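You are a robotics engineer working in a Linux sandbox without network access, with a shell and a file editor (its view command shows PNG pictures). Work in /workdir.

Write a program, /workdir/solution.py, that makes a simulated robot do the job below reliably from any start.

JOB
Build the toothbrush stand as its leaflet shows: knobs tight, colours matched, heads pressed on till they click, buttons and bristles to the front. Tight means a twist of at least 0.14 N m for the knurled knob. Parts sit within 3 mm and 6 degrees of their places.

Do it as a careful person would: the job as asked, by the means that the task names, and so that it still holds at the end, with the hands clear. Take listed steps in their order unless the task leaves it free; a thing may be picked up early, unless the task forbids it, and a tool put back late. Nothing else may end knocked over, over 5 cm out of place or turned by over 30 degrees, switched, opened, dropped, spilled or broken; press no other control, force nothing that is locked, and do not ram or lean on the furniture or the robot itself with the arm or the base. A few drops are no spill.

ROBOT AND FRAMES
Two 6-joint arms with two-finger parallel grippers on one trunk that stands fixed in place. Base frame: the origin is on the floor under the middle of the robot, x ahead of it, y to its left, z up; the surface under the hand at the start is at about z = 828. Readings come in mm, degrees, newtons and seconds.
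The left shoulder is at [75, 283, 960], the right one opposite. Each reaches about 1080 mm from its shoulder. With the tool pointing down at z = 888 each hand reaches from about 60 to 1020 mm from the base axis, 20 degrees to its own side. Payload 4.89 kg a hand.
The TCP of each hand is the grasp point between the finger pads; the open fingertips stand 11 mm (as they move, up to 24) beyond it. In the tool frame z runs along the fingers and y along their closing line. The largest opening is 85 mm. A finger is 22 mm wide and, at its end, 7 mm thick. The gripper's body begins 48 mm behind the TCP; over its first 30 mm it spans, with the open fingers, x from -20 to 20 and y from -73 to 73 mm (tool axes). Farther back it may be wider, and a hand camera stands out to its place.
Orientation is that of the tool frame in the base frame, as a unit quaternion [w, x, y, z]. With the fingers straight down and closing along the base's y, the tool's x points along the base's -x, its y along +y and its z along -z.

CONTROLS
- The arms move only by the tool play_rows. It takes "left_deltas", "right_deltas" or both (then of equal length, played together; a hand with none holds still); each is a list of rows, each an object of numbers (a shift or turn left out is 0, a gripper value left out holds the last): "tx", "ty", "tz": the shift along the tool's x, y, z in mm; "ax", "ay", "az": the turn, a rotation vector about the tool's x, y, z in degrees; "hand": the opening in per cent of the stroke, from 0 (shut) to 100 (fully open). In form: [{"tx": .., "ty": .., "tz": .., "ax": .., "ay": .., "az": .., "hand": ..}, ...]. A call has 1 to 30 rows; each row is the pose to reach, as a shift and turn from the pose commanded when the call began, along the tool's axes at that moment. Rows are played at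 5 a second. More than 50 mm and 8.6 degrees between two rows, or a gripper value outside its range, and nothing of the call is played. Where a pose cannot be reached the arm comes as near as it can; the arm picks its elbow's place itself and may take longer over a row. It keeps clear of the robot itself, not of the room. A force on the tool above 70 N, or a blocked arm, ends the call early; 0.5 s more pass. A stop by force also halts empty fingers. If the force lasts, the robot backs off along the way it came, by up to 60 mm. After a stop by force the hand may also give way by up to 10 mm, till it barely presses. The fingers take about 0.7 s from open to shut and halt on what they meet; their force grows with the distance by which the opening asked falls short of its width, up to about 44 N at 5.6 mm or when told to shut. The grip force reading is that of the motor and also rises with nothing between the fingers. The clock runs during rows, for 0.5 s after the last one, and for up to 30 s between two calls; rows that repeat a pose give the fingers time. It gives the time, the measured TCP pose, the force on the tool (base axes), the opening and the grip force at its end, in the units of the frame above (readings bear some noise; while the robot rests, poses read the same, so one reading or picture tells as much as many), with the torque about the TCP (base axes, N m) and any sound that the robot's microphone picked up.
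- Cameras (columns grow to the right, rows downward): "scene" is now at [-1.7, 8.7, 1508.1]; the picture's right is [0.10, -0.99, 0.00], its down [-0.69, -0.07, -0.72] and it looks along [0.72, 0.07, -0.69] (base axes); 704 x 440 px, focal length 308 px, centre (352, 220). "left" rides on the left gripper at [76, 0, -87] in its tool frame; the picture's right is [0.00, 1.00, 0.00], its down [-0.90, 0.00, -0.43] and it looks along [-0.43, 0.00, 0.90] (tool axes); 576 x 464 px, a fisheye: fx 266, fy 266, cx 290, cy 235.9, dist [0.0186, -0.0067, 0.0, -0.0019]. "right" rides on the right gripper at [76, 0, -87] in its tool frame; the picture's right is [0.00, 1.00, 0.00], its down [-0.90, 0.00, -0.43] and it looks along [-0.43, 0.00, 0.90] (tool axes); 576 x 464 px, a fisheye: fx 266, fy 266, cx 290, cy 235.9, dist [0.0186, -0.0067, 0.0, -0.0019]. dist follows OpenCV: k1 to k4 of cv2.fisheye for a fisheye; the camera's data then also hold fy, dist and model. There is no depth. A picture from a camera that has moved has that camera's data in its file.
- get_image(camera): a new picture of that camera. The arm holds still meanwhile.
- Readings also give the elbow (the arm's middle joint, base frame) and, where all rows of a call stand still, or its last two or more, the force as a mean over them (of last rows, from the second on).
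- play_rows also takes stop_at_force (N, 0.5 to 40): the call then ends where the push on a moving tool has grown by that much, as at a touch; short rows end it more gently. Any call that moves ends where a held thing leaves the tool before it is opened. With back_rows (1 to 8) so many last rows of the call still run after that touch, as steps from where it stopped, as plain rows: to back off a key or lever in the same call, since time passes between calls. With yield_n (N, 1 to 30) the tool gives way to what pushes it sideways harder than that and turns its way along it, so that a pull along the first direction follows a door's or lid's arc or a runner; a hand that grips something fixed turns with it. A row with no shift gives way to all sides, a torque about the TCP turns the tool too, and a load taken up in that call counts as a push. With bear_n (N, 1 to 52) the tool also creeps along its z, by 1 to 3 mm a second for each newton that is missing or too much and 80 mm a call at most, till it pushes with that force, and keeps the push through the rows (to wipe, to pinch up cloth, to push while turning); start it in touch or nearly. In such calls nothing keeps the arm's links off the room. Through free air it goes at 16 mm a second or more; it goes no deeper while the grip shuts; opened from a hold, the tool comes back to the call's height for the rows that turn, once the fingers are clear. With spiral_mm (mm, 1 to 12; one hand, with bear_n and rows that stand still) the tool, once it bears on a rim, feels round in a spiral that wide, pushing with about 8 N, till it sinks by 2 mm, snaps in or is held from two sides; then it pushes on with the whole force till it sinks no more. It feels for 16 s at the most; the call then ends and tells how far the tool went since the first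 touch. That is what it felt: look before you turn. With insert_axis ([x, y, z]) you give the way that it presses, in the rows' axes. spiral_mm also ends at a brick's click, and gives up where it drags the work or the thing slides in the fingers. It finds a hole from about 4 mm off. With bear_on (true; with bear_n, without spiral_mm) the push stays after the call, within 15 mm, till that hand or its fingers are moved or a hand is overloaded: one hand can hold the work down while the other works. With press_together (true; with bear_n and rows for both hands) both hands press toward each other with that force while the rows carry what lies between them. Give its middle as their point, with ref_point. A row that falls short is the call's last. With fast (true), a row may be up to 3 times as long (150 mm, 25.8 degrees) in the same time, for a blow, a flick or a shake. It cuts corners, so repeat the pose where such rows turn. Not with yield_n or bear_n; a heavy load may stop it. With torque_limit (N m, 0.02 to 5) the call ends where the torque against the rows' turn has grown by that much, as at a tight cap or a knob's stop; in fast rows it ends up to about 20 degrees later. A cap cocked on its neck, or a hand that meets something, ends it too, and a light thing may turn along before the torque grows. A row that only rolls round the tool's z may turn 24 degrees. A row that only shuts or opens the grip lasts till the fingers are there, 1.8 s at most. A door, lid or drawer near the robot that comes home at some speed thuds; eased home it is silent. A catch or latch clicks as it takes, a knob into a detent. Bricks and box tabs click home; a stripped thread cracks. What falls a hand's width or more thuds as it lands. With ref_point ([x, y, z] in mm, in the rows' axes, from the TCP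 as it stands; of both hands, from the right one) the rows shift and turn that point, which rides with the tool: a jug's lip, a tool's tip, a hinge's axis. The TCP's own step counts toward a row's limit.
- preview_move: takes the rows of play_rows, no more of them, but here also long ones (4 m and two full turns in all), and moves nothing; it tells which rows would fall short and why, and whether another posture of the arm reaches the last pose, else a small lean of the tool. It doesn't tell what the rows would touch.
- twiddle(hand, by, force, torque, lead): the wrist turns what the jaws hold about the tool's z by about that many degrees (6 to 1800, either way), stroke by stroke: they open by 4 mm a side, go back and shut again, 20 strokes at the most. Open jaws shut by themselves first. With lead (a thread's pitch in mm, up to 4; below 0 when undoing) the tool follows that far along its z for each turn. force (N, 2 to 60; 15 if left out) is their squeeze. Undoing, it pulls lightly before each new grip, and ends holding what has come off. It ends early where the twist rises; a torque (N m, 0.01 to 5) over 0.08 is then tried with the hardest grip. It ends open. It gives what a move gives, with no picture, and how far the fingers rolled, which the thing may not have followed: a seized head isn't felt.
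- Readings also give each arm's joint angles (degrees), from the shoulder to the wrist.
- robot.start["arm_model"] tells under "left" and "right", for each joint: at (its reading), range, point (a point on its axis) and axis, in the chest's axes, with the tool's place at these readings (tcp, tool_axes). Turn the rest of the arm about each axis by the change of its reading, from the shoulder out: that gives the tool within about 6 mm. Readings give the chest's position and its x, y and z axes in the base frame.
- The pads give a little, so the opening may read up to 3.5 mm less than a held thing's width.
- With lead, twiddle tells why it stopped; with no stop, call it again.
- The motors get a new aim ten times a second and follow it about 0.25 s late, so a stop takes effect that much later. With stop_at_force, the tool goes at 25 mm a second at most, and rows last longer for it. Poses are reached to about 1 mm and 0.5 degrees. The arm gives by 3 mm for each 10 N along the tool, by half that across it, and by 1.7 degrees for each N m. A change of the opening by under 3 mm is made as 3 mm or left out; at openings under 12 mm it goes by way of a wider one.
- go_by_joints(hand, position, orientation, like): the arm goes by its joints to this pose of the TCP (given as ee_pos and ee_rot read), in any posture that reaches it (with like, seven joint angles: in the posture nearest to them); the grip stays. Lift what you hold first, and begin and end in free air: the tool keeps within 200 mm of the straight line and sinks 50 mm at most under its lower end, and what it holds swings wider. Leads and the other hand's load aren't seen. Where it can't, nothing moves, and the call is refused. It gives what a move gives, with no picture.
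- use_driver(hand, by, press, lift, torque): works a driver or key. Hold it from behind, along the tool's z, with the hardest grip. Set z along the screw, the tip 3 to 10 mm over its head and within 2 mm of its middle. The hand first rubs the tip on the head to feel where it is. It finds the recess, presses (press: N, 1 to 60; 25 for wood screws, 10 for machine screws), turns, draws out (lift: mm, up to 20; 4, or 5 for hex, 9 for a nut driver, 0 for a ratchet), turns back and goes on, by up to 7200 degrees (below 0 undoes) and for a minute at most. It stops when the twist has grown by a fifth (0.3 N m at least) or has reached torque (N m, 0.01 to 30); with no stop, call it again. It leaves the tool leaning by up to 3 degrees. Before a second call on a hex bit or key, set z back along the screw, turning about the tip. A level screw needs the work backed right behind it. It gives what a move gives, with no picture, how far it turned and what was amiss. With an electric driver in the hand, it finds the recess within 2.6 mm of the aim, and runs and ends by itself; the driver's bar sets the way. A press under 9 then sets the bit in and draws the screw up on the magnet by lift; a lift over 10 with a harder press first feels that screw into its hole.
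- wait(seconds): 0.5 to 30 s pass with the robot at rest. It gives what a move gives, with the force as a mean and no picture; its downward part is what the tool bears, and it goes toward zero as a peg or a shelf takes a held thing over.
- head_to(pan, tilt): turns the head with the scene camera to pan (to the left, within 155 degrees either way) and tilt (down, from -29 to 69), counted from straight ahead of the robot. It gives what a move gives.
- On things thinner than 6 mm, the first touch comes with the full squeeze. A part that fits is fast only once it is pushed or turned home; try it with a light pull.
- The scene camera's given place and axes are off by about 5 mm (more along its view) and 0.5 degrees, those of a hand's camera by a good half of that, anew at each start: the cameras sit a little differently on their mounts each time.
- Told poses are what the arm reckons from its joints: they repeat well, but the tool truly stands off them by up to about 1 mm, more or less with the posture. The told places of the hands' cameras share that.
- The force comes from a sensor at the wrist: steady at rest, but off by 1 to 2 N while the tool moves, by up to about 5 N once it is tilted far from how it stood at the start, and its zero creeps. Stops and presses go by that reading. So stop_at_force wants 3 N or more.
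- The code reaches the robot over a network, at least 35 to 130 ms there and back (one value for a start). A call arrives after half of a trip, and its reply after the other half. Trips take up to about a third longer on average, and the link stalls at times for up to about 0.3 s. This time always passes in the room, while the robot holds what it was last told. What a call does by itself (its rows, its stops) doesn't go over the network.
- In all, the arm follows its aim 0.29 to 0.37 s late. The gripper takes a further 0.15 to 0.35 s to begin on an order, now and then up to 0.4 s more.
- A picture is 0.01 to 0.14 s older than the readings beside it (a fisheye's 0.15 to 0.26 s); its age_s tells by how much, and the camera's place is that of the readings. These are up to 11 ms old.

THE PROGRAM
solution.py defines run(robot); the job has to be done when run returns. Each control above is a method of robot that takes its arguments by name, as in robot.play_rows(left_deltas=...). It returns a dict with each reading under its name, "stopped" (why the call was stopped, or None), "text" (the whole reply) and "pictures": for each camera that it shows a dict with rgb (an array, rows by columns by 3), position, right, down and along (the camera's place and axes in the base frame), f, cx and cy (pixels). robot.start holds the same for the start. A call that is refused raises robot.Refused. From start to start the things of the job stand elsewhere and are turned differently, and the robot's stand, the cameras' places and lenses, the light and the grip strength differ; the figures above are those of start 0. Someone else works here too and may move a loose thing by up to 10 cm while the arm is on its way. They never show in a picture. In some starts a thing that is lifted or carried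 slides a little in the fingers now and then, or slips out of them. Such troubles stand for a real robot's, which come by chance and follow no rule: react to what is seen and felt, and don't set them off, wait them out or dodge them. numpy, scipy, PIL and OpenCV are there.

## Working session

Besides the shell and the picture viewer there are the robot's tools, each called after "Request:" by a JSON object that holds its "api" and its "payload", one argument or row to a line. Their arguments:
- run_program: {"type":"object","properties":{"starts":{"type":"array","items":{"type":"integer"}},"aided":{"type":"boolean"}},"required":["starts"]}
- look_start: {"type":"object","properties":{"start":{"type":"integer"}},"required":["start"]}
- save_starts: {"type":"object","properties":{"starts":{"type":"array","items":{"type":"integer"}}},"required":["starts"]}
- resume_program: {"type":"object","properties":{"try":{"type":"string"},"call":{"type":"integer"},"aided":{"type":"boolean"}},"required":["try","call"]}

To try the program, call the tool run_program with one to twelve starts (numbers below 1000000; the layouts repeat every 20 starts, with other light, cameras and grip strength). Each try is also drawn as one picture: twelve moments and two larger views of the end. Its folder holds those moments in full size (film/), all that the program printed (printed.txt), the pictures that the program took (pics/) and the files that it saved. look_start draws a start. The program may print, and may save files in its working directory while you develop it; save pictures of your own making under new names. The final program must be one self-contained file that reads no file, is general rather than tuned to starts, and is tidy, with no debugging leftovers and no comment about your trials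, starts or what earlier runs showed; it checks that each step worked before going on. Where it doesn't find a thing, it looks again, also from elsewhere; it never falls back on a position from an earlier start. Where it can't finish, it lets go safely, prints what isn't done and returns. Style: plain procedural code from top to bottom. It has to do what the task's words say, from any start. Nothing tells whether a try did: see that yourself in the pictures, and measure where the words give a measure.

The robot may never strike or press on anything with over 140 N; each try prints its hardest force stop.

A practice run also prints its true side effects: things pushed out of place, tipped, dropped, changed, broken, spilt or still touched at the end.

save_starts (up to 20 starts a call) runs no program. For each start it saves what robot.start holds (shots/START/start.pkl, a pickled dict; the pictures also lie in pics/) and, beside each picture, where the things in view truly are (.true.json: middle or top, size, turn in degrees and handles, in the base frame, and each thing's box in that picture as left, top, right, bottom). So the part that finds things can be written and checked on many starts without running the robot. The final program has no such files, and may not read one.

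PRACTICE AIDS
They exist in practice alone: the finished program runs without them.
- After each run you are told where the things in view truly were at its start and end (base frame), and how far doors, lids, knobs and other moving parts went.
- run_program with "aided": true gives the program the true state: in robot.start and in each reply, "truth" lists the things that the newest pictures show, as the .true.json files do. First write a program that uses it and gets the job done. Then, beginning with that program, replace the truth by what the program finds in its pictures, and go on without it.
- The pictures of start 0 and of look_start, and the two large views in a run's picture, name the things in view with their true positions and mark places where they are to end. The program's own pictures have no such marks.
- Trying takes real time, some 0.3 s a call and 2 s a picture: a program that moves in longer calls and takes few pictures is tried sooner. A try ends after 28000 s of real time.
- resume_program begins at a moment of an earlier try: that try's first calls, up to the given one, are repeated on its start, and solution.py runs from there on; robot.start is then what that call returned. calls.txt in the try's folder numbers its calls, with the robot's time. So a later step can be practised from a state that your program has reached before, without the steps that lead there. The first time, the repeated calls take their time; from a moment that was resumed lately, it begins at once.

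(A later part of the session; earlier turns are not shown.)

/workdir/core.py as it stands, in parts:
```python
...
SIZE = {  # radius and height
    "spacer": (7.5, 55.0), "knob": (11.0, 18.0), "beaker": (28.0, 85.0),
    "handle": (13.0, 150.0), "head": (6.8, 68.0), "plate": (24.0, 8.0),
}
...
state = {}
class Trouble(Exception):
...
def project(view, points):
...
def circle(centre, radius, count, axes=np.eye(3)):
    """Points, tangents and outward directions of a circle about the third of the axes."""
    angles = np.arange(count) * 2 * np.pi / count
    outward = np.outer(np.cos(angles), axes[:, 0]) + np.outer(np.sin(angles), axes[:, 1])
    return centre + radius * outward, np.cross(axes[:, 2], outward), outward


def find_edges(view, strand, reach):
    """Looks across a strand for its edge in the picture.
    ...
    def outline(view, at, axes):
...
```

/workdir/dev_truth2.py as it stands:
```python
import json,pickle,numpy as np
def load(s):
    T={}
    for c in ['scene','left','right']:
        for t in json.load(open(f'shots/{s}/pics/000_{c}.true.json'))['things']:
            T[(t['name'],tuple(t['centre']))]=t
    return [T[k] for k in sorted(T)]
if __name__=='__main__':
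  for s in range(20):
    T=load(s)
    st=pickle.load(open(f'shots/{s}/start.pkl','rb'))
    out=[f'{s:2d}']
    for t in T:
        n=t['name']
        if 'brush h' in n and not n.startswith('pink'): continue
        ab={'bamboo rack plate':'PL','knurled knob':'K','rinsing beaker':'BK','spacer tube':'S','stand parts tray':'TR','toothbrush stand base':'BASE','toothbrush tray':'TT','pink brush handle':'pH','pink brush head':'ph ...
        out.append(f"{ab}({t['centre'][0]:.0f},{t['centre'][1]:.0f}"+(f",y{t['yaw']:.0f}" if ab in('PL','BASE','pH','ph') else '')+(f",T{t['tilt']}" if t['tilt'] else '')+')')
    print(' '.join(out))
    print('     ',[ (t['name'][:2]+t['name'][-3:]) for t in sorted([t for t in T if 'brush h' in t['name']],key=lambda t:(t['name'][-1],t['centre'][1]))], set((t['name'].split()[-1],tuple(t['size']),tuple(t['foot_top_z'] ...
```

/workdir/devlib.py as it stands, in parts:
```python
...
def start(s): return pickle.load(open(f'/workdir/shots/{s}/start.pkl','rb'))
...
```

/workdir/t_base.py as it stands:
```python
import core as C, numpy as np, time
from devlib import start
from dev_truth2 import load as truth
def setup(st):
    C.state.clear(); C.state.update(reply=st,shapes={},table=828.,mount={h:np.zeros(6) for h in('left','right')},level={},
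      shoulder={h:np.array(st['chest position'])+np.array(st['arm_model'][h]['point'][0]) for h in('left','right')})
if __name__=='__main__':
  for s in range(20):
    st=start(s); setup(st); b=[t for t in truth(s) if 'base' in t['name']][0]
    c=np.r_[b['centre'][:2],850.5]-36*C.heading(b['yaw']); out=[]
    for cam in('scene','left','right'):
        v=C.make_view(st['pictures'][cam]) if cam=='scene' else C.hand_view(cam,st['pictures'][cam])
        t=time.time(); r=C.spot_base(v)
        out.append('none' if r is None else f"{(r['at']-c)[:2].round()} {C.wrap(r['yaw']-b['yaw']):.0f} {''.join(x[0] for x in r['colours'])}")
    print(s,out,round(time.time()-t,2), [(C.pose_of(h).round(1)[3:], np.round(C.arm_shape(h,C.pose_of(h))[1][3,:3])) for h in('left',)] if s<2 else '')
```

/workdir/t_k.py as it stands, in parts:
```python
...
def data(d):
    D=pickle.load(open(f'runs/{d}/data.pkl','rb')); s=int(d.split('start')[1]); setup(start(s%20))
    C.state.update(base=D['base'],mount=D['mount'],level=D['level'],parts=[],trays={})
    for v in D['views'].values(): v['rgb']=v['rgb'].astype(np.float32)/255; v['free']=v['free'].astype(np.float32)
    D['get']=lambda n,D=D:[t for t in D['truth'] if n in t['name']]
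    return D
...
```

```bash
cd /workdir; sed -n '125,400p' runs/011_start4/out.txt | cut -c1-200; cat t_k.py; cat t_fit.py | head -60
```

```text
 523.7  down 4 N left 57.5 [847.1, -11.8, 1012.2, 52.8, -10.6] F=[-0.7, -0.2, -1.0] op=25.7
 526.0  down 9 N left 57.5 [846.8, -11.9, 1012.2, 52.8, -10.6] F=[-0.3, -0.3, 0.7] op=25.7
 528.0  poise miss [0.6, 0.2, 0.8] [847.9, -11.0, 1023.0, 53.3, -10.5] F=[-0.6, -0.5, -1.3] op=25.7
 531.8  down 4 N left 2.5 [848.3, -10.5, 957.3, 53.3, -10.5] F=[-0.9, -0.2, 0.3] op=25.7
 535.3  seated pink handle [0.1, -0.1, 0.0] err [0.6, -0.3, -0.0] yaw -0.7 lean 0.1/0 0.71(54) v48
 535.3 INSTALL green handle 22.5 cpu 15
 535.3  plan ('right', [873.0, -497.0, 940.0, 76.0, -10.0], 68, [843.0, -54.0, 850.0])
 540.1  find green handle True [873.0, -494.6, 831.5] err [-0.0, 0.4, -0.5] yaw -0.7 lean 0.0/0 0.59(45) v49
 548.2  took True [872.3, -496.0, 973.8, 76.2, -9.8] F=[-0.8, -0.5, -1.4] op=25.7
 553.8  stand True [845.2, -31.7, 850.0] -97.0 0.51(83)
 553.8  grip True [18.4, -1.6, 106.6] err [2.1, 1.1, -0.4] yaw 0.1 lean 0.7/0 0.31(26) v50
 555.0  poise miss [-0.0, -0.3, -0.3] [840.5, -54.8, 1024.5, 68.2, -10.7] F=[-0.1, -0.3, -1.6] op=25.7
 556.5  down 4 N left 57.2 [840.9, -55.0, 1012.4, 68.1, -10.7] F=[0.1, -0.5, 0.3] op=25.7
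 558.7  down 9 N left 57.2 [840.9, -55.1, 1012.4, 68.1, -10.7] F=[-0.2, -0.8, 0.5] op=25.7
 559.8  stand True [845.2, -31.6, 850.0] -97.05 0.44(71)
 559.8  grip True [17.0, -2.0, 107.0] err [2.0, 2.2, -0.6] yaw 0.1 lean 0.8/1 0.37(32) v51
 562.0  poise miss [0.5, -0.3, 0.1] [839.2, -54.8, 1024.2, 67.6, -10.2] F=[-0.6, -0.7, -1.4] op=25.7
 563.2  down 4 N left 65.1 [839.1, -54.9, 1020.4, 67.6, -10.2] F=[-0.7, 0.2, 0.1] op=25.7
 566.3  poise miss [-0.1, -0.0, -0.3] [840.2, -55.0, 1024.6, 68.2, -10.7] F=[-1.2, 0.0, -1.5] op=25.7
 567.8  down 4 N left 57.0 [840.8, -55.3, 1012.3, 68.0, -10.8] F=[0.1, 0.6, 0.5] op=25.7
 570.0  down 9 N left 57.0 [840.7, -55.3, 1012.3, 68.0, -10.8] F=[-0.1, -0.6, 0.8] op=25.7
 573.1  poise miss [0.2, -0.1, -0.0] [838.8, -57.2, 1024.3, 68.1, -10.7] F=[-0.5, 0.3, -0.7] op=25.7
 574.4  down 4 N left 65.0 [839.1, -57.0, 1020.3, 68.0, -10.7] F=[-1.3, -0.3, -0.1] op=25.7
 576.5  poise miss [0.0, 0.1, -0.4] [838.0, -54.8, 1024.7, 67.7, -10.3] F=[-0.1, -0.1, -1.2] op=25.7
 577.7  down 4 N left 64.8 [838.7, -54.8, 1020.1, 67.7, -10.3] F=[-1.1, -0.4, 0.0] op=25.7
 579.8  poise miss [-0.2, 0.1, 0.4] [840.6, -55.8, 1023.9, 68.1, -10.3] F=[-0.4, -0.7, -1.4] op=25.7
 581.0  down 4 N left 64.0 [840.8, -55.4, 1019.3, 68.1, -10.6] F=[-0.2, 1.0, -0.7] op=25.7
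 583.1  poise miss [-0.0, -0.2, -0.0] [841.0, -53.1, 1024.3, 68.2, -10.4] F=[-0.5, -0.6, -0.9] op=25.7
 584.7  down 4 N left 57.1 [840.7, -52.9, 1012.4, 68.1, -10.2] F=[-0.7, -0.5, -0.1] op=25.7
 586.9  down 9 N left 57.1 [840.4, -53.9, 1012.4, 68.1, -10.3] F=[-0.2, -0.2, 0.3] op=25.7
 590.0  poise miss [-0.4, 0.3, -0.3] [839.1, -58.9, 1024.6, 67.7, -10.7] F=[-0.2, -0.4, -1.6] op=25.7
 591.2  down 4 N left 65.1 [839.1, -58.7, 1020.4, 67.7, -10.7] F=[-0.8, -0.1, 0.8] op=25.7
 593.3  poise miss [-0.5, 0.3, -0.1] [839.3, -53.5, 1024.4, 68.1, -10.2] F=[-0.8, -0.1, -1.3] op=25.7
 594.5  down 4 N left 65.0 [838.4, -53.6, 1020.3, 68.1, -10.2] F=[-0.7, -0.1, 0.4] op=25.7
 596.6  poise miss [0.0, -0.3, 0.1] [840.4, -57.9, 1024.2, 68.2, -10.7] F=[0.2, 0.4, -1.3] op=25.7
 597.8  down 4 N left 64.6 [840.4, -57.6, 1019.9, 68.2, -10.7] F=[-0.4, 0.4, 0.3] op=25.7
 602.0  poise miss [-0.2, 0.4, 0.3] [841.9, -54.7, 1024.0, 67.7, -10.2] F=[0.0, -0.5, -0.8] op=25.7
 603.5  down 4 N left 56.9 [841.4, -54.1, 1012.2, 67.7, -10.3] F=[-0.7, 0.4, 0.5] op=25.7
 605.7  down 9 N left 56.8 [841.3, -54.0, 1012.1, 67.7, -10.4] F=[-0.7, 0.2, 1.1] op=25.7
 608.8  poise miss [-0.3, -0.0, 0.3] [838.0, -57.0, 1024.0, 68.2, -10.7] F=[-0.6, 0.3, -1.8] op=25.7
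 610.1  down 4 N left 64.7 [838.1, -56.9, 1020.0, 68.2, -10.7] F=[-0.5, -0.9, -0.3] op=25.7
 611.1 RECOVER [838.1, -56.9, 1025.0, 68.2, -10.7] F=[-0.7, -0.3, -1.6] op=25.7
 618.8  down 4 N left 11.2 [700.7, -8.8, 935.1, 30.0, -10.8] F=[-0.6, -0.3, 0.0] op=25.7
 622.5  plan ('right', [704.0, -10.0, 936.0, 30.0, -10.0], 68, [842.0, -54.0, 850.0])
 623.7  find green handle True [701.4, -9.5, 827.5] err [1.4, -0.5, -0.5] yaw 0.0 lean 0.0/0 0.68(51) v52
 631.4  took True [700.6, -9.8, 971.1, 29.6, -10.1] F=[-0.2, 0.3, -1.4] op=25.7
 634.5  stand True [845.1, -31.3, 850.0] -97.03 0.49(79)
 634.5  grip True [16.7, -1.1, 106.8] err [1.7, 1.0, -0.8] yaw 0.1 lean 0.2/1 0.33(27) v53
 635.7  poise miss [-0.4, 0.1, 0.2] [840.5, -55.7, 1023.9, 67.7, -10.3] F=[-0.8, 0.2, -1.6] op=25.7
 637.1  down 4 N left 57.2 [841.2, -55.4, 1012.3, 67.7, -10.4] F=[0.0, 0.3, 0.7] op=25.7
 639.4  down 9 N left 57.2 [841.1, -55.4, 1012.3, 67.7, -10.3] F=[0.5, 0.0, 1.0] op=25.7
 640.4  stand True [845.4, -31.6, 850.0] -96.98 0.46(74)
 640.4  grip True [16.2, -1.6, 107.1] err [2.3, 1.5, -0.4] yaw 0.7 lean 0.3/1 0.36(31) v54
 641.6  poise miss [0.0, -0.0, -0.3] [840.6, -55.3, 1024.6, 68.3, -9.6] F=[0.1, 0.4, -1.3] op=25.7
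 643.0  down 4 N left 56.7 [841.2, -54.9, 1012.0, 68.4, -9.9] F=[0.6, 0.7, 0.5] op=25.7
 645.3  down 9 N left 56.7 [841.2, -54.8, 1012.0, 68.2, -9.9] F=[-0.5, 0.0, 1.1] op=25.7
 648.4  poise miss [0.0, -0.6, -0.1] [840.6, -53.6, 1024.4, 68.2, -9.8] F=[-0.6, -0.5, -1.1] op=25.7
 649.9  down 4 N left 56.7 [840.9, -53.6, 1012.0, 68.4, -10.0] F=[0.1, -0.4, 0.3] op=25.7
 652.1  down 9 N left 56.7 [840.9, -53.7, 1012.0, 68.4, -10.0] F=[1.4, -0.6, -0.7] op=25.7
 656.3  poise miss [-2.0, 0.4, 0.3] [841.3, -57.2, 1024.0, 67.9, -10.0] F=[-1.0, 0.2, -1.8] op=25.7
 657.5  down 4 N left 65.0 [841.1, -57.1, 1020.3, 67.8, -10.0] F=[-1.1, 0.1, 0.2] op=25.7
 661.7  poise miss [0.4, -1.1, 0.3] [839.1, -53.9, 1024.0, 68.4, -9.7] F=[-0.6, -0.7, -1.2] op=25.7
 662.9  down 4 N left 64.6 [839.1, -53.7, 1019.9, 68.3, -9.6] F=[-0.4, 0.3, -0.2] op=25.7
 667.0  poise miss [-0.5, 0.2, 0.3] [842.1, -56.1, 1024.0, 68.2, -9.7] F=[-0.5, -0.3, -2.2] op=25.7
 668.2  down 4 N left 64.7 [842.3, -56.5, 1020.0, 68.2, -9.7] F=[-0.7, -0.3, -1.3] op=25.7
 671.4  poise miss [0.3, -0.1, -0.9] [841.2, -52.9, 1025.2, 67.8, -9.7] F=[-0.2, -0.5, -1.9] op=25.7
 672.9  down 4 N left 56.7 [840.7, -52.8, 1012.0, 67.8, -9.9] F=[-0.4, -0.1, 0.1] op=25.7
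 675.1  down 9 N left 56.7 [840.5, -53.0, 1012.0, 67.8, -9.8] F=[-0.5, -0.7, 0.5] op=25.7
 678.3  poise miss [0.0, -0.3, -0.1] [839.6, -57.4, 1024.4, 68.3, -9.6] F=[-0.5, 0.1, -2.5] op=25.7
 679.5  down 4 N left 64.7 [840.0, -57.5, 1020.0, 68.3, -9.6] F=[-0.8, 0.1, -0.6] op=25.7
 683.6  poise miss [-1.0, 0.2, 0.6] [839.8, -54.5, 1023.7, 68.3, -10.3] F=[-0.3, 0.0, -1.4] op=25.7
 685.1  down 4 N left 56.7 [840.3, -54.5, 1011.9, 68.4, -10.4] F=[0.4, -0.2, 0.2] op=25.7
 687.4  down 9 N left 56.8 [840.1, -54.6, 1012.0, 68.3, -10.5] F=[1.5, -0.2, 0.2] op=25.7
 689.5  poise miss [-0.6, -0.2, -0.2] [841.6, -57.1, 1024.5, 67.8, -9.8] F=[-1.3, -0.6, -1.3] op=25.7
 690.7  down 4 N left 64.7 [841.4, -56.8, 1020.0, 67.9, -9.9] F=[-0.3, 0.3, 0.3] op=25.7
 694.9  poise miss [-0.7, -0.7, 0.3] [842.8, -53.8, 1024.0, 68.2, -9.8] F=[0.0, 0.0, -1.8] op=25.7
 698.6  down 4 N left 1.8 [843.0, -53.2, 957.1, 68.2, -9.9] F=[-1.0, 0.1, 0.5] op=25.7
 702.1  seated green handle [-0.0, 0.0, 0.0] err [0.8, 0.1, -0.0] yaw 1.1 lean 0.2/0 0.53(40) v55
 702.1 INSTALL orange handle 67.5 cpu 17
 702.1  plan ('right', [870.0, -372.0, 940.0, 61.0, 0.0], 53, [837.0, -99.0, 850.0])
 705.6  find orange handle True [869.7, -371.5, 831.5] err [0.7, -0.5, -0.5] yaw -0.7 lean 0.0/0 0.54(41) v56
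 713.7  took True [869.8, -371.4, 974.6, 61.1, 0.4] F=[-0.4, 0.2, -2.1] op=25.7
 718.5  stand True [845.4, -32.0, 850.0] -97.03 0.48(52)
 718.5  grip True [-0.1, -0.2, 108.3] err [0.5, -0.4, -0.1] yaw 0.2 lean 0.6/1 0.56(48) v57
 720.7  poise miss [0.2, -0.1, -0.6] [835.7, -100.1, 1024.9, 53.0, -0.9] F=[-0.6, 0.1, -0.5] op=25.7
 724.4  down 4 N left 2.6 [835.6, -99.9, 957.9, 53.0, -0.9] F=[-0.6, -0.8, 0.8] op=25.7
 727.9  seated orange handle [0.0, 0.0, 0.0] err [0.9, -0.6, -0.0] yaw -0.8 lean 0.4/0 0.62(47) v58
 727.9 INSTALL blue head -67.5 cpu 18
 727.9  plan ('right', [774.0, -375.0, 888.0, 1.0, -20.0], -7, [854.0, 35.0, 993.0])
 731.7  find blue head True [772.9, -375.0, 831.5] err [0.9, -1.0, -0.5] yaw -0.7 lean 0.0/0 0.95(54) v59
 738.3  took True [772.4, -374.9, 922.1, 1.3, -20.0] F=[-0.6, -1.4, -1.2] op=12.9
 743.9  stand True [844.8, -31.9, 850.0] -97.31 0.41(78)
 743.9  grip True [20.2, 0.1, 52.1] err [-0.2, -1.0, -0.1] yaw -0.1 lean 0.3/1 0.84(48) v60
 743.9  seated blue handle [0.1, -0.1, 0.0] err [0.6, -1.0, -0.0] yaw -0.4 lean 0.8/0 0.80(61) v60
 745.1  poise miss [-0.1, -0.2, 1.1] [856.5, 35.0, 1057.8, -7.2, -20.3] F=[-1.4, -0.6, -0.4] op=12.9
 746.2  down 4 N left 9.8 [856.3, 34.9, 1055.7, -7.2, -20.3] F=[-0.8, -1.3, 1.2] op=12.9
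 747.3  stand True [845.5, -31.9, 850.0] -97.03 0.35(66)
 747.3  grip True [20.3, 0.2, 51.8] err [-0.7, -1.0, -0.2] yaw -0.2 lean 0.4/1 0.86(49) v61
 747.3  seated blue handle [0.1, -0.1, 0.0] err [0.8, -0.9, -0.0] yaw -0.1 lean 0.7/0 0.72(55) v61
 748.5  poise miss [0.6, -0.2, 0.0] [856.5, 34.9, 1058.6, -7.1, -19.9] F=[0.0, -0.3, -0.4] op=12.9
 749.7  down 4 N left 9.9 [856.5, 35.0, 1055.5, -7.1, -19.7] F=[-0.2, -0.2, 1.1] op=12.9
 751.8  poise miss [-0.4, 0.4, 0.2] [858.3, 33.8, 1058.5, -7.1, -20.3] F=[-1.2, -1.6, 0.6] op=12.9
 753.0  down 4 N left 9.8 [858.1, 33.8, 1055.5, -7.1, -20.3] F=[-0.4, -1.1, 1.2] op=12.9
 756.1  poise miss [0.3, -0.1, 0.3] [855.1, 35.0, 1058.4, -7.2, -20.3] F=[-0.3, -1.0, -0.1] op=12.9
 757.7  down 4 N left 3.1 [854.6, 35.1, 1048.8, -7.2, -20.5] F=[-1.3, -0.8, -1.0] op=12.9
 760.6     > play_rows ['heard: snap']
 761.8  pressed [854.8, 35.2, 1035.6, -7.1, -20.8] F=[-1.0, -0.7, 4.5] op=12.9
 765.5  seated blue head [-1.9, 0.4, -13.0] err [-0.1, -0.5, -0.0] yaw -0.1 lean 0.0/1 0.91(52) v62
 765.5 INSTALL pink head -22.5 cpu 19
 765.5  plan ('right', [777.0, -499.0, 888.0, 1.0, -20.0], -7, [848.0, -10.0, 993.0])
 770.4  find pink head True [776.1, -498.9, 831.5] err [0.1, -0.9, -0.5] yaw -0.7 lean 0.0/0 0.93(53) v63
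 777.2  took True [775.5, -499.3, 922.7, 1.4, -19.9] F=[-0.4, -0.4, -0.9] op=12.9
 783.4  stand True [845.4, -31.8, 850.0] -96.93 0.38(71)
 783.4  grip True [20.0, 0.1, 51.9] err [-0.2, -0.7, -0.1] yaw -0.6 lean 0.3/1 0.84(48) v64
 783.4  seated pink handle [0.0, -0.1, 0.0] err [0.9, -0.7, -0.0] yaw -0.7 lean 0.5/0 0.76(58) v64
 785.8  poise miss [0.3, 0.6, -0.7] [850.0, -10.6, 1059.3, -7.4, -20.2] F=[-1.7, -0.3, -0.4] op=12.9
 786.9  down 4 N left 9.7 [850.1, -10.6, 1055.3, -7.4, -20.2] F=[-0.2, -0.6, 0.8] op=12.9
 788.0  stand True [845.7, -32.0, 850.0] -97.01 0.33(62)
 788.0  grip True [19.9, -0.1, 51.7] err [-0.8, -0.8, -0.0] yaw -0.1 lean 0.4/0 0.74(42) v65
 788.0  seated pink handle [0.0, -0.1, 0.0] err [1.2, -0.8, -0.0] yaw -0.8 lean 0.6/0 0.78(59) v65
 789.1  poise miss [-0.6, -0.3, -0.1] [851.3, -9.7, 1058.5, -7.4, -20.2] F=[0.0, -1.3, 0.2] op=12.9
 790.3  down 4 N left 10.0 [851.6, -9.6, 1055.4, -7.4, -20.1] F=[-0.3, -0.3, 1.5] op=12.9
 794.5  poise miss [-0.1, -0.4, -0.2] [852.6, -9.7, 1058.6, -7.0, -19.7] F=[-0.2, -0.4, -0.2] op=12.9
 795.7  down 4 N left 9.9 [852.8, -9.7, 1055.3, -7.0, -19.6] F=[-1.1, -1.0, 1.2] op=12.9
 797.8  poise miss [-0.1, -0.1, 0.0] [849.5, -9.7, 1058.4, -7.4, -20.2] F=[-1.0, -0.7, -0.3] op=12.9
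 799.0  down 4 N left 9.8 [849.5, -9.7, 1055.2, -7.4, -20.2] F=[-0.4, -0.7, 0.6] op=12.9
 801.1  poise miss [0.1, -0.3, -0.6] [850.8, -8.4, 1059.0, -7.4, -20.2] F=[-0.4, -1.0, -0.4] op=12.9
 802.3  down 4 N left 10.0 [850.6, -8.6, 1055.4, -7.4, -20.1] F=[-0.8, -1.4, 0.6] op=12.9
 804.4  poise miss [-0.3, -0.4, 0.0] [850.9, -10.9, 1058.4, -7.4, -20.2] F=[-1.5, -0.7, -0.5] op=12.9
 805.5  down 4 N left 9.8 [850.8, -10.7, 1055.2, -7.4, -20.2] F=[-0.9, -1.1, 1.1] op=12.9
 808.6  poise miss [0.3, -0.6, 0.2] [853.0, -9.6, 1058.2, -7.0, -20.2] F=[-0.5, -1.7, -0.7] op=12.9
 809.9  down 4 N left 9.6 [853.1, -9.8, 1055.0, -7.0, -20.2] F=[-0.9, -1.7, 1.2] op=12.9
 811.9  poise miss [-0.6, 0.0, -0.6] [848.7, -9.7, 1059.0, -7.4, -20.2] F=[0.2, -1.4, 0.4] op=12.9
 813.4  down 4 N left 3.5 [848.8, -9.8, 1048.9, -7.4, -20.1] F=[-0.7, -1.7, 1.3] op=12.9
 816.3     > play_rows ['heard: snap']
 817.5  pressed [849.2, -9.4, 1034.9, -7.6, -20.4] F=[-1.0, -0.6, 4.2] op=12.9
 821.2  seated pink head [-2.2, 0.1, -13.0] err [-0.7, -0.6, -0.0] yaw -0.2 lean 0.0/0 0.75(43) v66
 821.2 INSTALL green head 22.5 cpu 19
 821.2  plan ('right', [773.0, -313.0, 888.0, 1.0, -10.0], -7, [843.0, -54.0, 993.0])
 825.1  find green head True [771.1, -313.1, 831.5] err [0.1, -1.1, -0.5] yaw -0.7 lean 0.0/0 0.88(50) v67
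 831.9  took True [770.3, -312.4, 921.8, 1.3, -10.3] F=[-0.6, -0.4, -1.0] op=12.9
 836.6  stand True [845.4, -32.0, 850.0] -96.83 0.36(68)
 836.6  grip True [10.3, -0.1, 54.8] err [0.6, -0.4, -1.0] yaw 0.2 lean 0.5/1 0.72(41) v68
 836.6  seated green handle [0.0, -0.0, 0.0] err [1.1, -0.7, -0.0] yaw 1.3 lean 0.3/0 0.50(38) v68
 837.7  poise miss [0.2, 0.3, -1.1] [843.9, -55.5, 1059.8, -6.9, -10.0] F=[-0.4, -0.4, 0.6] op=12.9
 839.0  down 4 N left 9.4 [843.6, -55.5, 1055.1, -6.9, -10.0] F=[-0.1, -0.9, 1.6] op=12.9
 840.0  stand True [845.7, -32.1, 850.0] -97.05 0.38(72)
 840.0  grip True [9.9, 0.0, 54.7] err [0.1, -0.8, -0.2] yaw 0.2 lean 0.2/1 0.72(41) v69
 840.0  seated green handle [0.0, -0.0, 0.0] err [1.5, -0.8, -0.0] yaw 1.1 lean 0.4/0 0.53(40) v69
 843.2  poise miss [0.5, -0.8, 0.2] [843.6, -54.6, 1058.4, -7.3, -10.0] F=[-0.8, -0.5, -0.5] op=12.9
 844.8  down 4 N left 2.7 [843.7, -54.6, 1048.3, -7.4, -10.0] F=[-1.0, 0.0, -0.3] op=12.9
 846.4     > play_rows ['heard: snap']
 847.4  pressed [843.8, -54.5, 1036.1, -7.4, -10.0] F=[-0.3, -0.4, 2.0] op=12.9
 850.7  seated green head [-1.3, -0.1, -13.0] err [0.7, -0.6, -1.0] yaw -0.3 lean 0.1/1 0.84(48) v70
 850.7 INSTALL orange head 67.5 cpu 20
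 850.7  plan ('right', [776.0, -437.0, 888.0, 1.0, -10.0], -7, [837.0, -99.0, 993.0])
 855.0  find orange head True [774.3, -437.0, 831.5] err [0.3, -1.0, -0.5] yaw -0.7 lean 0.0/0 0.89(51) v71
 861.5  took True [774.7, -436.9, 921.8, 1.4, -9.8] F=[0.4, -0.5, -0.6] op=12.9
 865.8  stand True [845.9, -32.4, 850.0] -97.08 0.40(76)
 865.8  grip True [9.4, 0.6, 55.7] err [0.2, -0.6, -0.7] yaw 0.1 lean 1.0/2 0.74(42) v72
 865.8  seated orange handle [-0.0, 0.1, 0.0] err [1.5, -1.2, -0.0] yaw -0.9 lean 0.2/0 0.55(42) v72
 868.0  poise miss [0.5, 0.5, 0.3] [836.0, -99.8, 1059.1, -7.4, -10.5] F=[-0.3, -0.3, 0.3] op=12.9
 869.5  down 4 N left 3.2 [836.2, -99.6, 1049.6, -7.4, -10.6] F=[-0.1, -0.9, 1.1] op=12.9
 872.4     > play_rows ['heard: snap']
 873.7  pressed [836.1, -99.7, 1035.7, -7.3, -10.9] F=[-0.3, 0.1, 4.8] op=12.9
 877.6  seated orange head [-1.7, 0.4, -13.0] err [0.9, -1.0, -0.0] yaw -0.2 lean 0.0/0 0.75(43) v73
 877.6 INSTALL beaker 159.0 cpu 20
 877.6  plan ('right', [780.0, 156.0, 904.0, 30.0, -20.0], 60, [826.0, -190.0, 850.0])
 881.5  find beaker True [782.9, 156.6, 831.5] err [1.9, -0.4, -0.0] yaw -82.0 lean 0.0/0 0.66(50) v74
 888.9  took True [781.7, 156.3, 939.2, 30.0, -19.7] F=[-0.7, -0.2, -0.2] op=56.1
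 894.5  stand False [845.9, -32.4, 850.0] -97.08 0.00(0)
 894.5 RECOVER [825.2, -191.9, 939.7, 59.8, -20.3] F=[-1.1, -0.4, -1.8] op=56.1
 903.0  down 4 N left 11.9 [702.7, -10.3, 900.1, 30.4, -20.2] F=[-1.1, -0.3, 0.4] op=56.1
 906.3  plan ('right', [704.0, -9.0, 901.0, 30.0, 0.0], 60, [826.0, -190.0, 850.0])
 908.3  find beaker True [703.5, -10.7, 827.5] err [0.5, -0.7, -0.0] yaw -81.5 lean 0.0/0 0.45(34) v76
 915.9  took True [703.5, -10.8, 935.1, 30.9, -0.1] F=[-0.2, -0.1, -0.8] op=56.1
 920.7  stand False [845.9, -32.4, 850.0] -97.08 0.00(0)
 920.7 RECOVER [826.1, -191.0, 938.7, 59.7, -0.1] F=[-1.4, -0.4, -0.8] op=56.1
 929.2  down 4 N left 11.7 [704.1, -9.0, 900.8, 30.3, 0.2] F=[0.4, -0.2, 0.6] op=56.1
 932.7  plan ('right', [704.0, -9.0, 901.0, 30.0, 0.0], 60, [826.0, -190.0, 850.0])
 934.0  find beaker True [704.4, -10.2, 827.5] err [0.4, -1.2, -0.0] yaw -80.5 lean 0.0/0 0.45(34) v78
 941.3  took True [704.1, -10.8, 935.1, 30.3, -0.1] F=[-0.4, -1.1, -0.6] op=56.1
 946.2  stand False [845.9, -32.4, 850.0] -97.08 0.00(0)
 946.2 RECOVER [825.8, -190.5, 940.1, 60.1, -0.1] F=[0.2, 0.0, -0.4] op=56.1
 954.7  down 4 N left 11.7 [704.4, -8.9, 901.1, 30.1, 0.1] F=[-0.2, -0.3, 1.0] op=56.1
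 958.2  plan ('right', [705.0, -9.0, 901.0, 30.0, 0.0], 60, [826.0, -190.0, 850.0])
 959.4  find beaker True [705.5, -9.5, 827.5] err [1.5, -0.5, -0.0] yaw -80.1 lean 0.0/0 0.46(35) v80
 966.8  took True [705.3, -9.4, 935.0, 29.5, 0.1] F=[-0.3, -0.2, -0.6] op=56.1
 971.6  stand False [845.9, -32.4, 850.0] -97.08 0.00(0)
 971.6 RECOVER [827.8, -189.7, 940.2, 60.3, -0.3] F=[-1.5, -0.3, -0.4] op=56.1
 980.1  down 4 N left 11.9 [704.5, -8.7, 900.8, 30.0, -0.3] F=[0.7, -0.1, 0.5] op=56.1
 983.4  plan ('right', [704.0, -9.0, 901.0, 30.0, 0.0], 60, [826.0, -190.0, 850.0])
 984.6  find beaker True [704.1, -9.8, 827.5] err [1.1, -0.8, -0.0] yaw -80.2 lean 0.0/0 0.47(36) v82
 992.0  took True [704.1, -10.3, 935.7, 29.5, 0.3] F=[-0.3, 0.0, -1.0] op=56.1
 996.9  stand False [845.9, -32.4, 850.0] -97.08 0.00(0)
 996.9 RECOVER [827.1, -190.6, 939.3, 59.9, -0.1] F=[-0.1, -0.5, -0.5] op=56.1
1005.4  down 4 N left 11.9 [703.0, -9.4, 900.6, 30.1, 0.3] F=[-0.1, -0.4, 0.8] op=56.1
1008.7  plan ('right', [703.0, -9.0, 901.0, 30.0, 0.0], 60, [826.0, -190.0, 850.0])
1009.9  find beaker True [704.3, -10.1, 827.5] err [1.3, -0.1, -0.0] yaw -80.7 lean 0.0/0 0.47(36) v84
1017.3  took True [704.8, -10.1, 935.3, 30.6, 0.3] F=[-0.3, -0.2, -0.2] op=56.1
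1022.1  stand False [845.9, -32.4, 850.0] -97.08 0.00(0)
1022.1 RECOVER [826.3, -190.8, 940.3, 59.9, -0.5] F=[0.1, -0.1, -0.7] op=56.1
1030.7  down 4 N left 11.8 [704.9, -8.6, 900.7, 30.0, -0.3] F=[0.2, -0.1, 1.5] op=56.1
1033.9  plan ('right', [704.0, -9.0, 901.0, 30.0, 0.0], 60, [826.0, -190.0, 850.0])
1035.2  find beaker True [704.8, -9.8, 827.5] err [0.8, -0.8, -0.0] yaw -79.8 lean 0.0/0 0.41(31) v86
1042.5  took True [705.0, -10.1, 935.6, 30.0, 0.2] F=[-0.5, 0.0, -0.6] op=56.1
1047.4  stand False [845.9, -32.4, 850.0] -97.08 0.00(0)
1047.4 RECOVER [826.2, -189.7, 941.3, 60.1, 0.0] F=[-0.5, -0.2, -0.1] op=56.1
1056.1  down 4 N left 11.8 [704.3, -8.6, 900.9, 29.8, -0.3] F=[-0.6, -0.3, 1.5] op=56.1
1059.4  plan ('right', [704.0, -8.0, 901.0, 30.0, 0.0], 60, [826.0, -190.0, 850.0])
1060.7  find beaker True [705.0, -9.0, 827.5] err [1.0, -1.0, -0.0] yaw -79.5 lean 0.0/0 0.42(32) v88
1068.2  took True [704.3, -8.6, 935.4, 29.8, -0.1] F=[-0.1, -0.4, -0.4] op=56.1
1073.1  stand False [845.9, -32.4, 850.0] -97.08 0.00(0)
1073.1 RECOVER [826.2, -190.7, 938.8, 59.8, -0.1] F=[-0.2, -0.5, 0.8] op=56.1
1081.6  down 4 N left 12.0 [704.6, -9.3, 900.5, 30.0, 0.5] F=[0.4, 0.1, 0.2] op=56.1
1085.1 END
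import core as C, numpy as np, pickle, cv2, sys
from t_base import setup
from devlib import start
def data(d):
    D=pickle.load(open(f'runs/{d}/data.pkl','rb')); s=int(d.split('start')[1]); setup(start(s%20))
    C.state.update(base=D['base'],mount=D['mount'],level=D['level'],parts=[],trays={})
    for v in D['views'].values(): v['rgb']=v['rgb'].astype(np.float32)/255; v['free']=v['free'].astype(np.float32)
    D['get']=lambda n,D=D:[t for t in D['truth'] if n in t['name']]
    return D
def show(rgb,g=0.7): return (255*np.clip(rgb,0,1)**g).astype(np.uint8)[:,:,::-1].copy()
def sheet(D,names,cols=3,out='v/a.png',crop=None,scale=1):
    ims=[]
    for n in names:
        im=show(D['views'][n]['rgb'])
        if crop: im=im[crop[1]:crop[3],crop[0]:crop[2]]
        im=cv2.resize(im,None,fx=scale,fy=scale,interpolation=cv2.INTER_CUBIC); cv2.putText(im,n,(5,15),0,.5,(0,255,255),1); ims.append(im)
    while len(ims)%cols: ims.append(ims[0]*0)
    cv2.imwrite(out,np.vstack([np.hstack(ims[i:i+cols]) for i in range(0,len(ims),cols)]))
if __name__=='__main__':
    D=data(sys.argv[1]); print(list(D['views'])); sheet(D,sys.argv[2:])
from t_k import *
import time
def tpart(t):
    n=t['name']; kind=[k for k in ('spacer','knob','beaker','handle','head','plate') if k in n]
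    if not kind or 'tray' in n: return None
    kind=kind[0]; colour={'beaker':'teal'}.get(kind,n.split()[0])
    if t['tilt']>3: return None
    return dict(kind=kind,colour=colour,at=np.array(t['centre'])-[0,0,C.SIZE[kind][1]/2],yaw=t['yaw'])
def draw(v,outline,at,axes,reach=2,k=3):
    im=cv2.resize(show(v['rgb']),None,fx=k,fy=k,interpolation=cv2.INTER_CUBIC); P=[]
    for s in outline(v,at,axes):
        n,o,f,sight=C.find_edges(v,s,reach)
        for p,q,ok in zip(C.project(v,s[0]),C.project(v,s[0]+n*o[:,None]),f):
            cv2.circle(im,tuple(((p+.5)*k).astype(int)),1,(0,0,255),-1); P.append((p+.5)*k)
            if ok: cv2.circle(im,tuple(((q+.5)*k).astype(int)),1,(0,255,255),-1)
    c=np.clip((np.min(P,0)+np.max(P,0))/2,240,np.array(im.shape[1::-1])-240).astype(int); return im[c[1]-240:c[1]+240,c[0]-190:c[0]+190]
if __name__=='__main__':
  ims=[]
  for d in sys.argv[1].split(','):
    D=data(d)
    for n,v in D['views'].items():
        if not any(n.endswith(e) for e in('pre','shut','held','over')): continue
        ps=[p for p in map(tpart,v['truth']) if p]
        tcp=v['tool'][0]; p=min(ps,key=lambda p:np.linalg.norm((p['at']+C.UP*C.SIZE[p['kind']][1]*.7-tcp)*[1,1,.05]))
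        if len(sys.argv)>2 and p['kind'] not in sys.argv[2]: continue
        out=[]; t=time.time()
        for play in ((10,10,0,0,0,0),(10,10,10,10,10,10 if p['kind']=='plate' else 0)):
            at,A,share,cnt=C.fit_outline([v],C.outline_of(p),p['at']+[1.5,-1.5,0],C.yaw_axes(p['yaw']),play,(5,3,1.5))
            out.append(f"{(at-p['at']).round(1)} lean {np.degrees(A[:2,2]).round(1)} sh {share:.2f} n {cnt}")
            if play[2]==0: im=draw(v,C.outline_of(p),at,A); cv2.putText(im,n,(5,15),0,.5,(0,255,0),1); ims.append(im)
        print(d[-2:],n,p['kind'],p['colour'],*out,f'{time.time()-t:.2f}',sep=' | ')
  ims=ims[::max(1,len(ims)//10)][:10]
  while len(ims)%5: ims.append(ims[0]*0)
  cv2.imwrite('v/a.png',np.vstack([np.hstack(ims[i:i+5]) for i in range(0,len(ims),5)]))
```

```bash
cd /workdir; cat runs/011_start12/out.txt | cut -c1-200; ls runs/011_start4; nproc; free -g
```

```text
  26.7 mount right True [2.71, -0.65, -0.55, 0.12, -0.26, -0.08] [639.3, 65.2, 851.0] -84.07
  30.2 tray ([619.1, -298.7, 828.5], -90.0)
  37.7  find blue handle True [672.3, -329.6, 832.5] err [1.3, -0.6, 0.5] yaw -0.0 lean 0.0/0 0.85(194) v11
  37.7  find pink handle True [672.9, -205.0, 832.5] err [1.9, 0.0, 0.5] yaw 0.0 lean 0.0/0 0.87(193) v11
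  37.7  find green handle True [672.3, -391.9, 832.5] err [2.3, -0.9, 0.5] yaw 0.0 lean 0.0/0 0.77(176) v11
  37.7  find orange handle True [672.6, -267.3, 832.5] err [1.6, -0.3, 0.5] yaw -0.0 lean 0.0/0 0.75(171) v11
  37.7  find blue head True [577.0, -267.2, 832.5] err [3.0, -1.2, 0.5] yaw -0.0 lean 0.0/0 0.64(110) v11
  37.7  find pink head True [575.8, -391.3, 832.5] err [1.8, -1.3, 0.5] yaw 0.0 lean 0.0/0 0.69(120) v11
  37.7  find green head True [577.4, -205.0, 832.5] err [3.4, -1.0, 0.5] yaw -0.0 lean 0.0/0 0.58(101) v11
  37.7  find orange head True [576.4, -329.4, 832.5] err [2.4, -1.4, 0.5] yaw -0.0 lean 0.0/0 0.62(107) v11
  67.2 mount left False [0.0, 0.0, 0.0, 0.0, 0.0, 0.0] [642.0, 68.0, 851.0] -84.0
  91.7 mount left False [0.0, 0.0, 0.0, 0.0, 0.0, 0.0] [642.0, 68.0, 851.0] -84.0
  91.7 END
calls.txt
data.pkl
film
film.png
out.txt
pics
printed.txt
solution.py
2
               total        used        free      shared  buff/cache   available
Mem:               3           0           3           0           0           3
Swap:              0           0           0
```

```bash
cd /workdir; cat t_base.py devlib.py | head -80; cat > t_n.py <<'E'
import core as C, numpy as np, pickle, cv2, sys, copy
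from t_base import setup
from devlib import start
def load(d):
    D=pickle.load(open(f'runs/{d}/data.pkl','rb')); s=int(d.split('start')[1]); setup(start(s%20))
    C.state.update(mount=D['mount'],trays=D['trays'],table=D['table']); return D
def view(D,n,state=True):
    k=D['views'][n]; v={a:b for a,b in k.items() if a not in ('png','free','parts','base')}
    v['rgb']=cv2.imdecode(k['png'],1).astype(np.float32)/255
    v['free']=np.unpackbits(k['free'])[:v['rgb'][...,0].size].reshape(v['rgb'].shape[:2]).astype(np.float32)
    if state:
        C.state['parts']=copy.deepcopy(k['parts']); C.state['base']=copy.deepcopy(k['base'])
    return v
def cur(D,n): return C.state['parts'][D['views'][n]['part']]
def show(rgb,g=0.7): return (255*np.clip(rgb,0,1)**g).astype(np.uint8)[:,:,::-1].copy()
def tile(ims,cols,out='v/a.png'):
    ims=list(ims)
    while len(ims)%cols: ims.append(ims[0]*0)
    cv2.imwrite(out,np.vstack([np.hstack(ims[i:i+cols]) for i in range(0,len(ims),cols)]))
def label(im,t): cv2.putText(im,str(t),(5,15),0,.5,(0,255,255),1); return im
def sheet(D,ns,cols=3,scale=1):
    tile([label(cv2.resize(show(view(D,n,False)['rgb']),None,fx=scale,fy=scale,interpolation=cv2.INTER_AREA),f"{n} {D['views'][n]['tag']}") for n in ns],cols)
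def draw(v,outline,at,axes,reach=2,k=3,w=190,h=240):
    im=cv2.resize(show(v['rgb']),None,fx=k,fy=k,interpolation=cv2.INTER_CUBIC); P=[]
    for s in outline(v,at,axes):
        if not len(s[0]): continue
        n,o,f,sight=C.find_edges(v,s,reach)
        for p,q,ok in zip(C.project(v,s[0]),C.project(v,s[0]+n*o[:,None]),f):
            cv2.circle(im,tuple(((p+.5)*k).astype(int)),1,(0,0,255),-1); P.append((p+.5)*k)
            if ok: cv2.circle(im,tuple(((q+.5)*k).astype(int)),1,(0,255,255),-1)
    c=np.clip((np.min(P,0)+np.max(P,0))/2,(w,h),np.array(im.shape[1::-1])-(w,h)).astype(int); return im[c[1]-h:c[1]+h,c[0]-w:c[0]+w].copy()
def tr(v,part):
    c=[t for t in (v['truth'] or []) if part['kind'] in t['name'] and part.get('colour','') in t['name'] and 'tray' not in t['name']]
    if not c: return None
    mid=part['at']+part['axes'][:,2]*C.SIZE[part['kind']][1]/2
    return min(c,key=lambda t:np.linalg.norm(t['centre']-mid))
def named(v,n): return [t for t in (v['truth'] or []) if n in t['name']]
if __name__=='__main__':
    D=load(sys.argv[1]); sheet(D,[int(a) for a in sys.argv[2:]])
E
python3 - <<'E'
from t_n import *
D=load('011_start12')
for n,k in enumerate(D['views']): print(n,k['hand'],k['tag'],end='; ')
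print(D['views'][12]['truth'][0])
sheet(D,[12,13,14,15,17,18])
E
```

```text
import core as C, numpy as np, time
from devlib import start
from dev_truth2 import load as truth
def setup(st):
    C.state.clear(); C.state.update(reply=st,shapes={},table=828.,mount={h:np.zeros(6) for h in('left','right')},level={},
      shoulder={h:np.array(st['chest position'])+np.array(st['arm_model'][h]['point'][0]) for h in('left','right')})
if __name__=='__main__':
  for s in range(20):
    st=start(s); setup(st); b=[t for t in truth(s) if 'base' in t['name']][0]
    c=np.r_[b['centre'][:2],850.5]-36*C.heading(b['yaw']); out=[]
    for cam in('scene','left','right'):
        v=C.make_view(st['pictures'][cam]) if cam=='scene' else C.hand_view(cam,st['pictures'][cam])
        t=time.time(); r=C.spot_base(v)
        out.append('none' if r is None else f"{(r['at']-c)[:2].round()} {C.wrap(r['yaw']-b['yaw']):.0f} {''.join(x[0] for x in r['colours'])}")
    print(s,out,round(time.time()-t,2), [(C.pose_of(h).round(1)[3:], np.round(C.arm_shape(h,C.pose_of(h))[1][3,:3])) for h in('left',)] if s<2 else '')
import numpy as np, cv2, json, pickle
def ray(p,u,v):
    x=(u-p['cx'])/p['f']; y=(v-p['cy'])/p.get('fy',p['f'])
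    if p.get('model')=='fisheye':
        r=np.hypot(x,y); k=p['dist']; t=r
        for _ in range(10): t=r/(1+k[0]*t**2+k[1]*t**4+k[2]*t**6+k[3]*t**8)
        d=np.array([np.sin(t)*x/max(r,1e-9),np.sin(t)*y/max(r,1e-9),np.cos(t)])
    else: d=np.array([x,y,1.])
    return d[0]*np.array(p['right'])+d[1]*np.array(p['down'])+d[2]*np.array(p['along'])
def hit(p,u,v,z):
    d=ray(p,u,v); o=np.array(p['position']); return o+d*(z-o[2])/d[2]
def start(s): return pickle.load(open(f'/workdir/shots/{s}/start.pkl','rb'))
def load(path):
    p=json.load(open(path+'.json'))
    for k in ('position','right','down','along','dist'):
        if k in p: p[k]=np.array(p[k],float)
    p['rgb']=cv2.imread(path+'.png')[:,:,::-1].copy()
    return p
def proj(p,X):
    d=np.asarray(X,float)-p['position']
    x,y,z=d@p['right'],d@p['down'],d@p['along']
    if p.get('model')=='fisheye':
        r=np.hypot(x,y)+1e-9; t=np.arctan2(r,z); k=p['dist']
        s=t*(1+k[0]*t**2+k[1]*t**4+k[2]*t**6+k[3]*t**8)/r
    else: s=1/np.maximum(z,1e-3)
    return np.stack([p['cx']+p['f']*x*s,p['cy']+p.get('fy',p['f'])*y*s],-1)
def plane(p,o,a,b,na,nb,res=4,grid=10):
    A=np.arange(-na,na,1/res); B=np.arange(-nb,nb,1/res)
    X=np.array(o,float)+A[None,:,None]*np.array(a,float)+B[:,None,None]*np.array(b,float)
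    uv=proj(p,X).astype(np.float32)
    im=cv2.remap(p['rgb'],uv[...,0],uv[...,1],cv2.INTER_CUBIC)[:,:,::-1].copy()
    if grid:
        for g in range(-(int(na)//grid)*grid,int(na)+1,grid):
            x=int((g+na)*res); cv2.line(im,(x,0),(x,8),(0,255,255),1)
            if g%(2*grid)==0: cv2.putText(im,str(g),(x-10,20),0,0.35,(0,255,255),1)
        for g in range(-(int(nb)//grid)*grid,int(nb)+1,grid):
            y=int((g+nb)*res); cv2.line(im,(0,y),(8,y),(0,255,255),1); cv2.putText(im,str(-g),(10,y+4),0,0.35,(0,255,255),1)
    return im
0 right look_around/calibrate; 1 right look_around/calibrate; 2 right look_around/calibrate; 3 right look_around/calibrate; 4 right look_around/calibrate; 5 right look_around/calibrate; 6 right look_around/calibrate; 7 right look_around/calibrate; 8 right look_around/survey_tray; 9 right look_around/survey_tray; 10 right look_around/survey_tray; 11 right look_around/survey_tray; 12 left look_around/calibrate; 13 left look_around/calibrate; 14 left look_around/calibrate; 15 left look_around/calibrate; 16 left look_around/calibrate; 17 left look_around/calibrate; 18 left look_around/calibrate; 19 left look_around/calibrate; 20 left look_around/calibrate; 21 left look_around/calibrate; 22 left look_around/calibrate; 23 left look_around/calibrate; 24 left look_around/calibrate; 25 left look_around/calibrate; 26 left look_around/calibrate; 27 left look_around/calibrate; {'name': 'toothbrush stand base', 'centre': [643.0, 29.0, 876.0], 'size': [324.0, 90.0, 97.0], 'yaw': -84.0, 'tilt': 0, 'foot_top_z': [828.0, 925.0]}
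```

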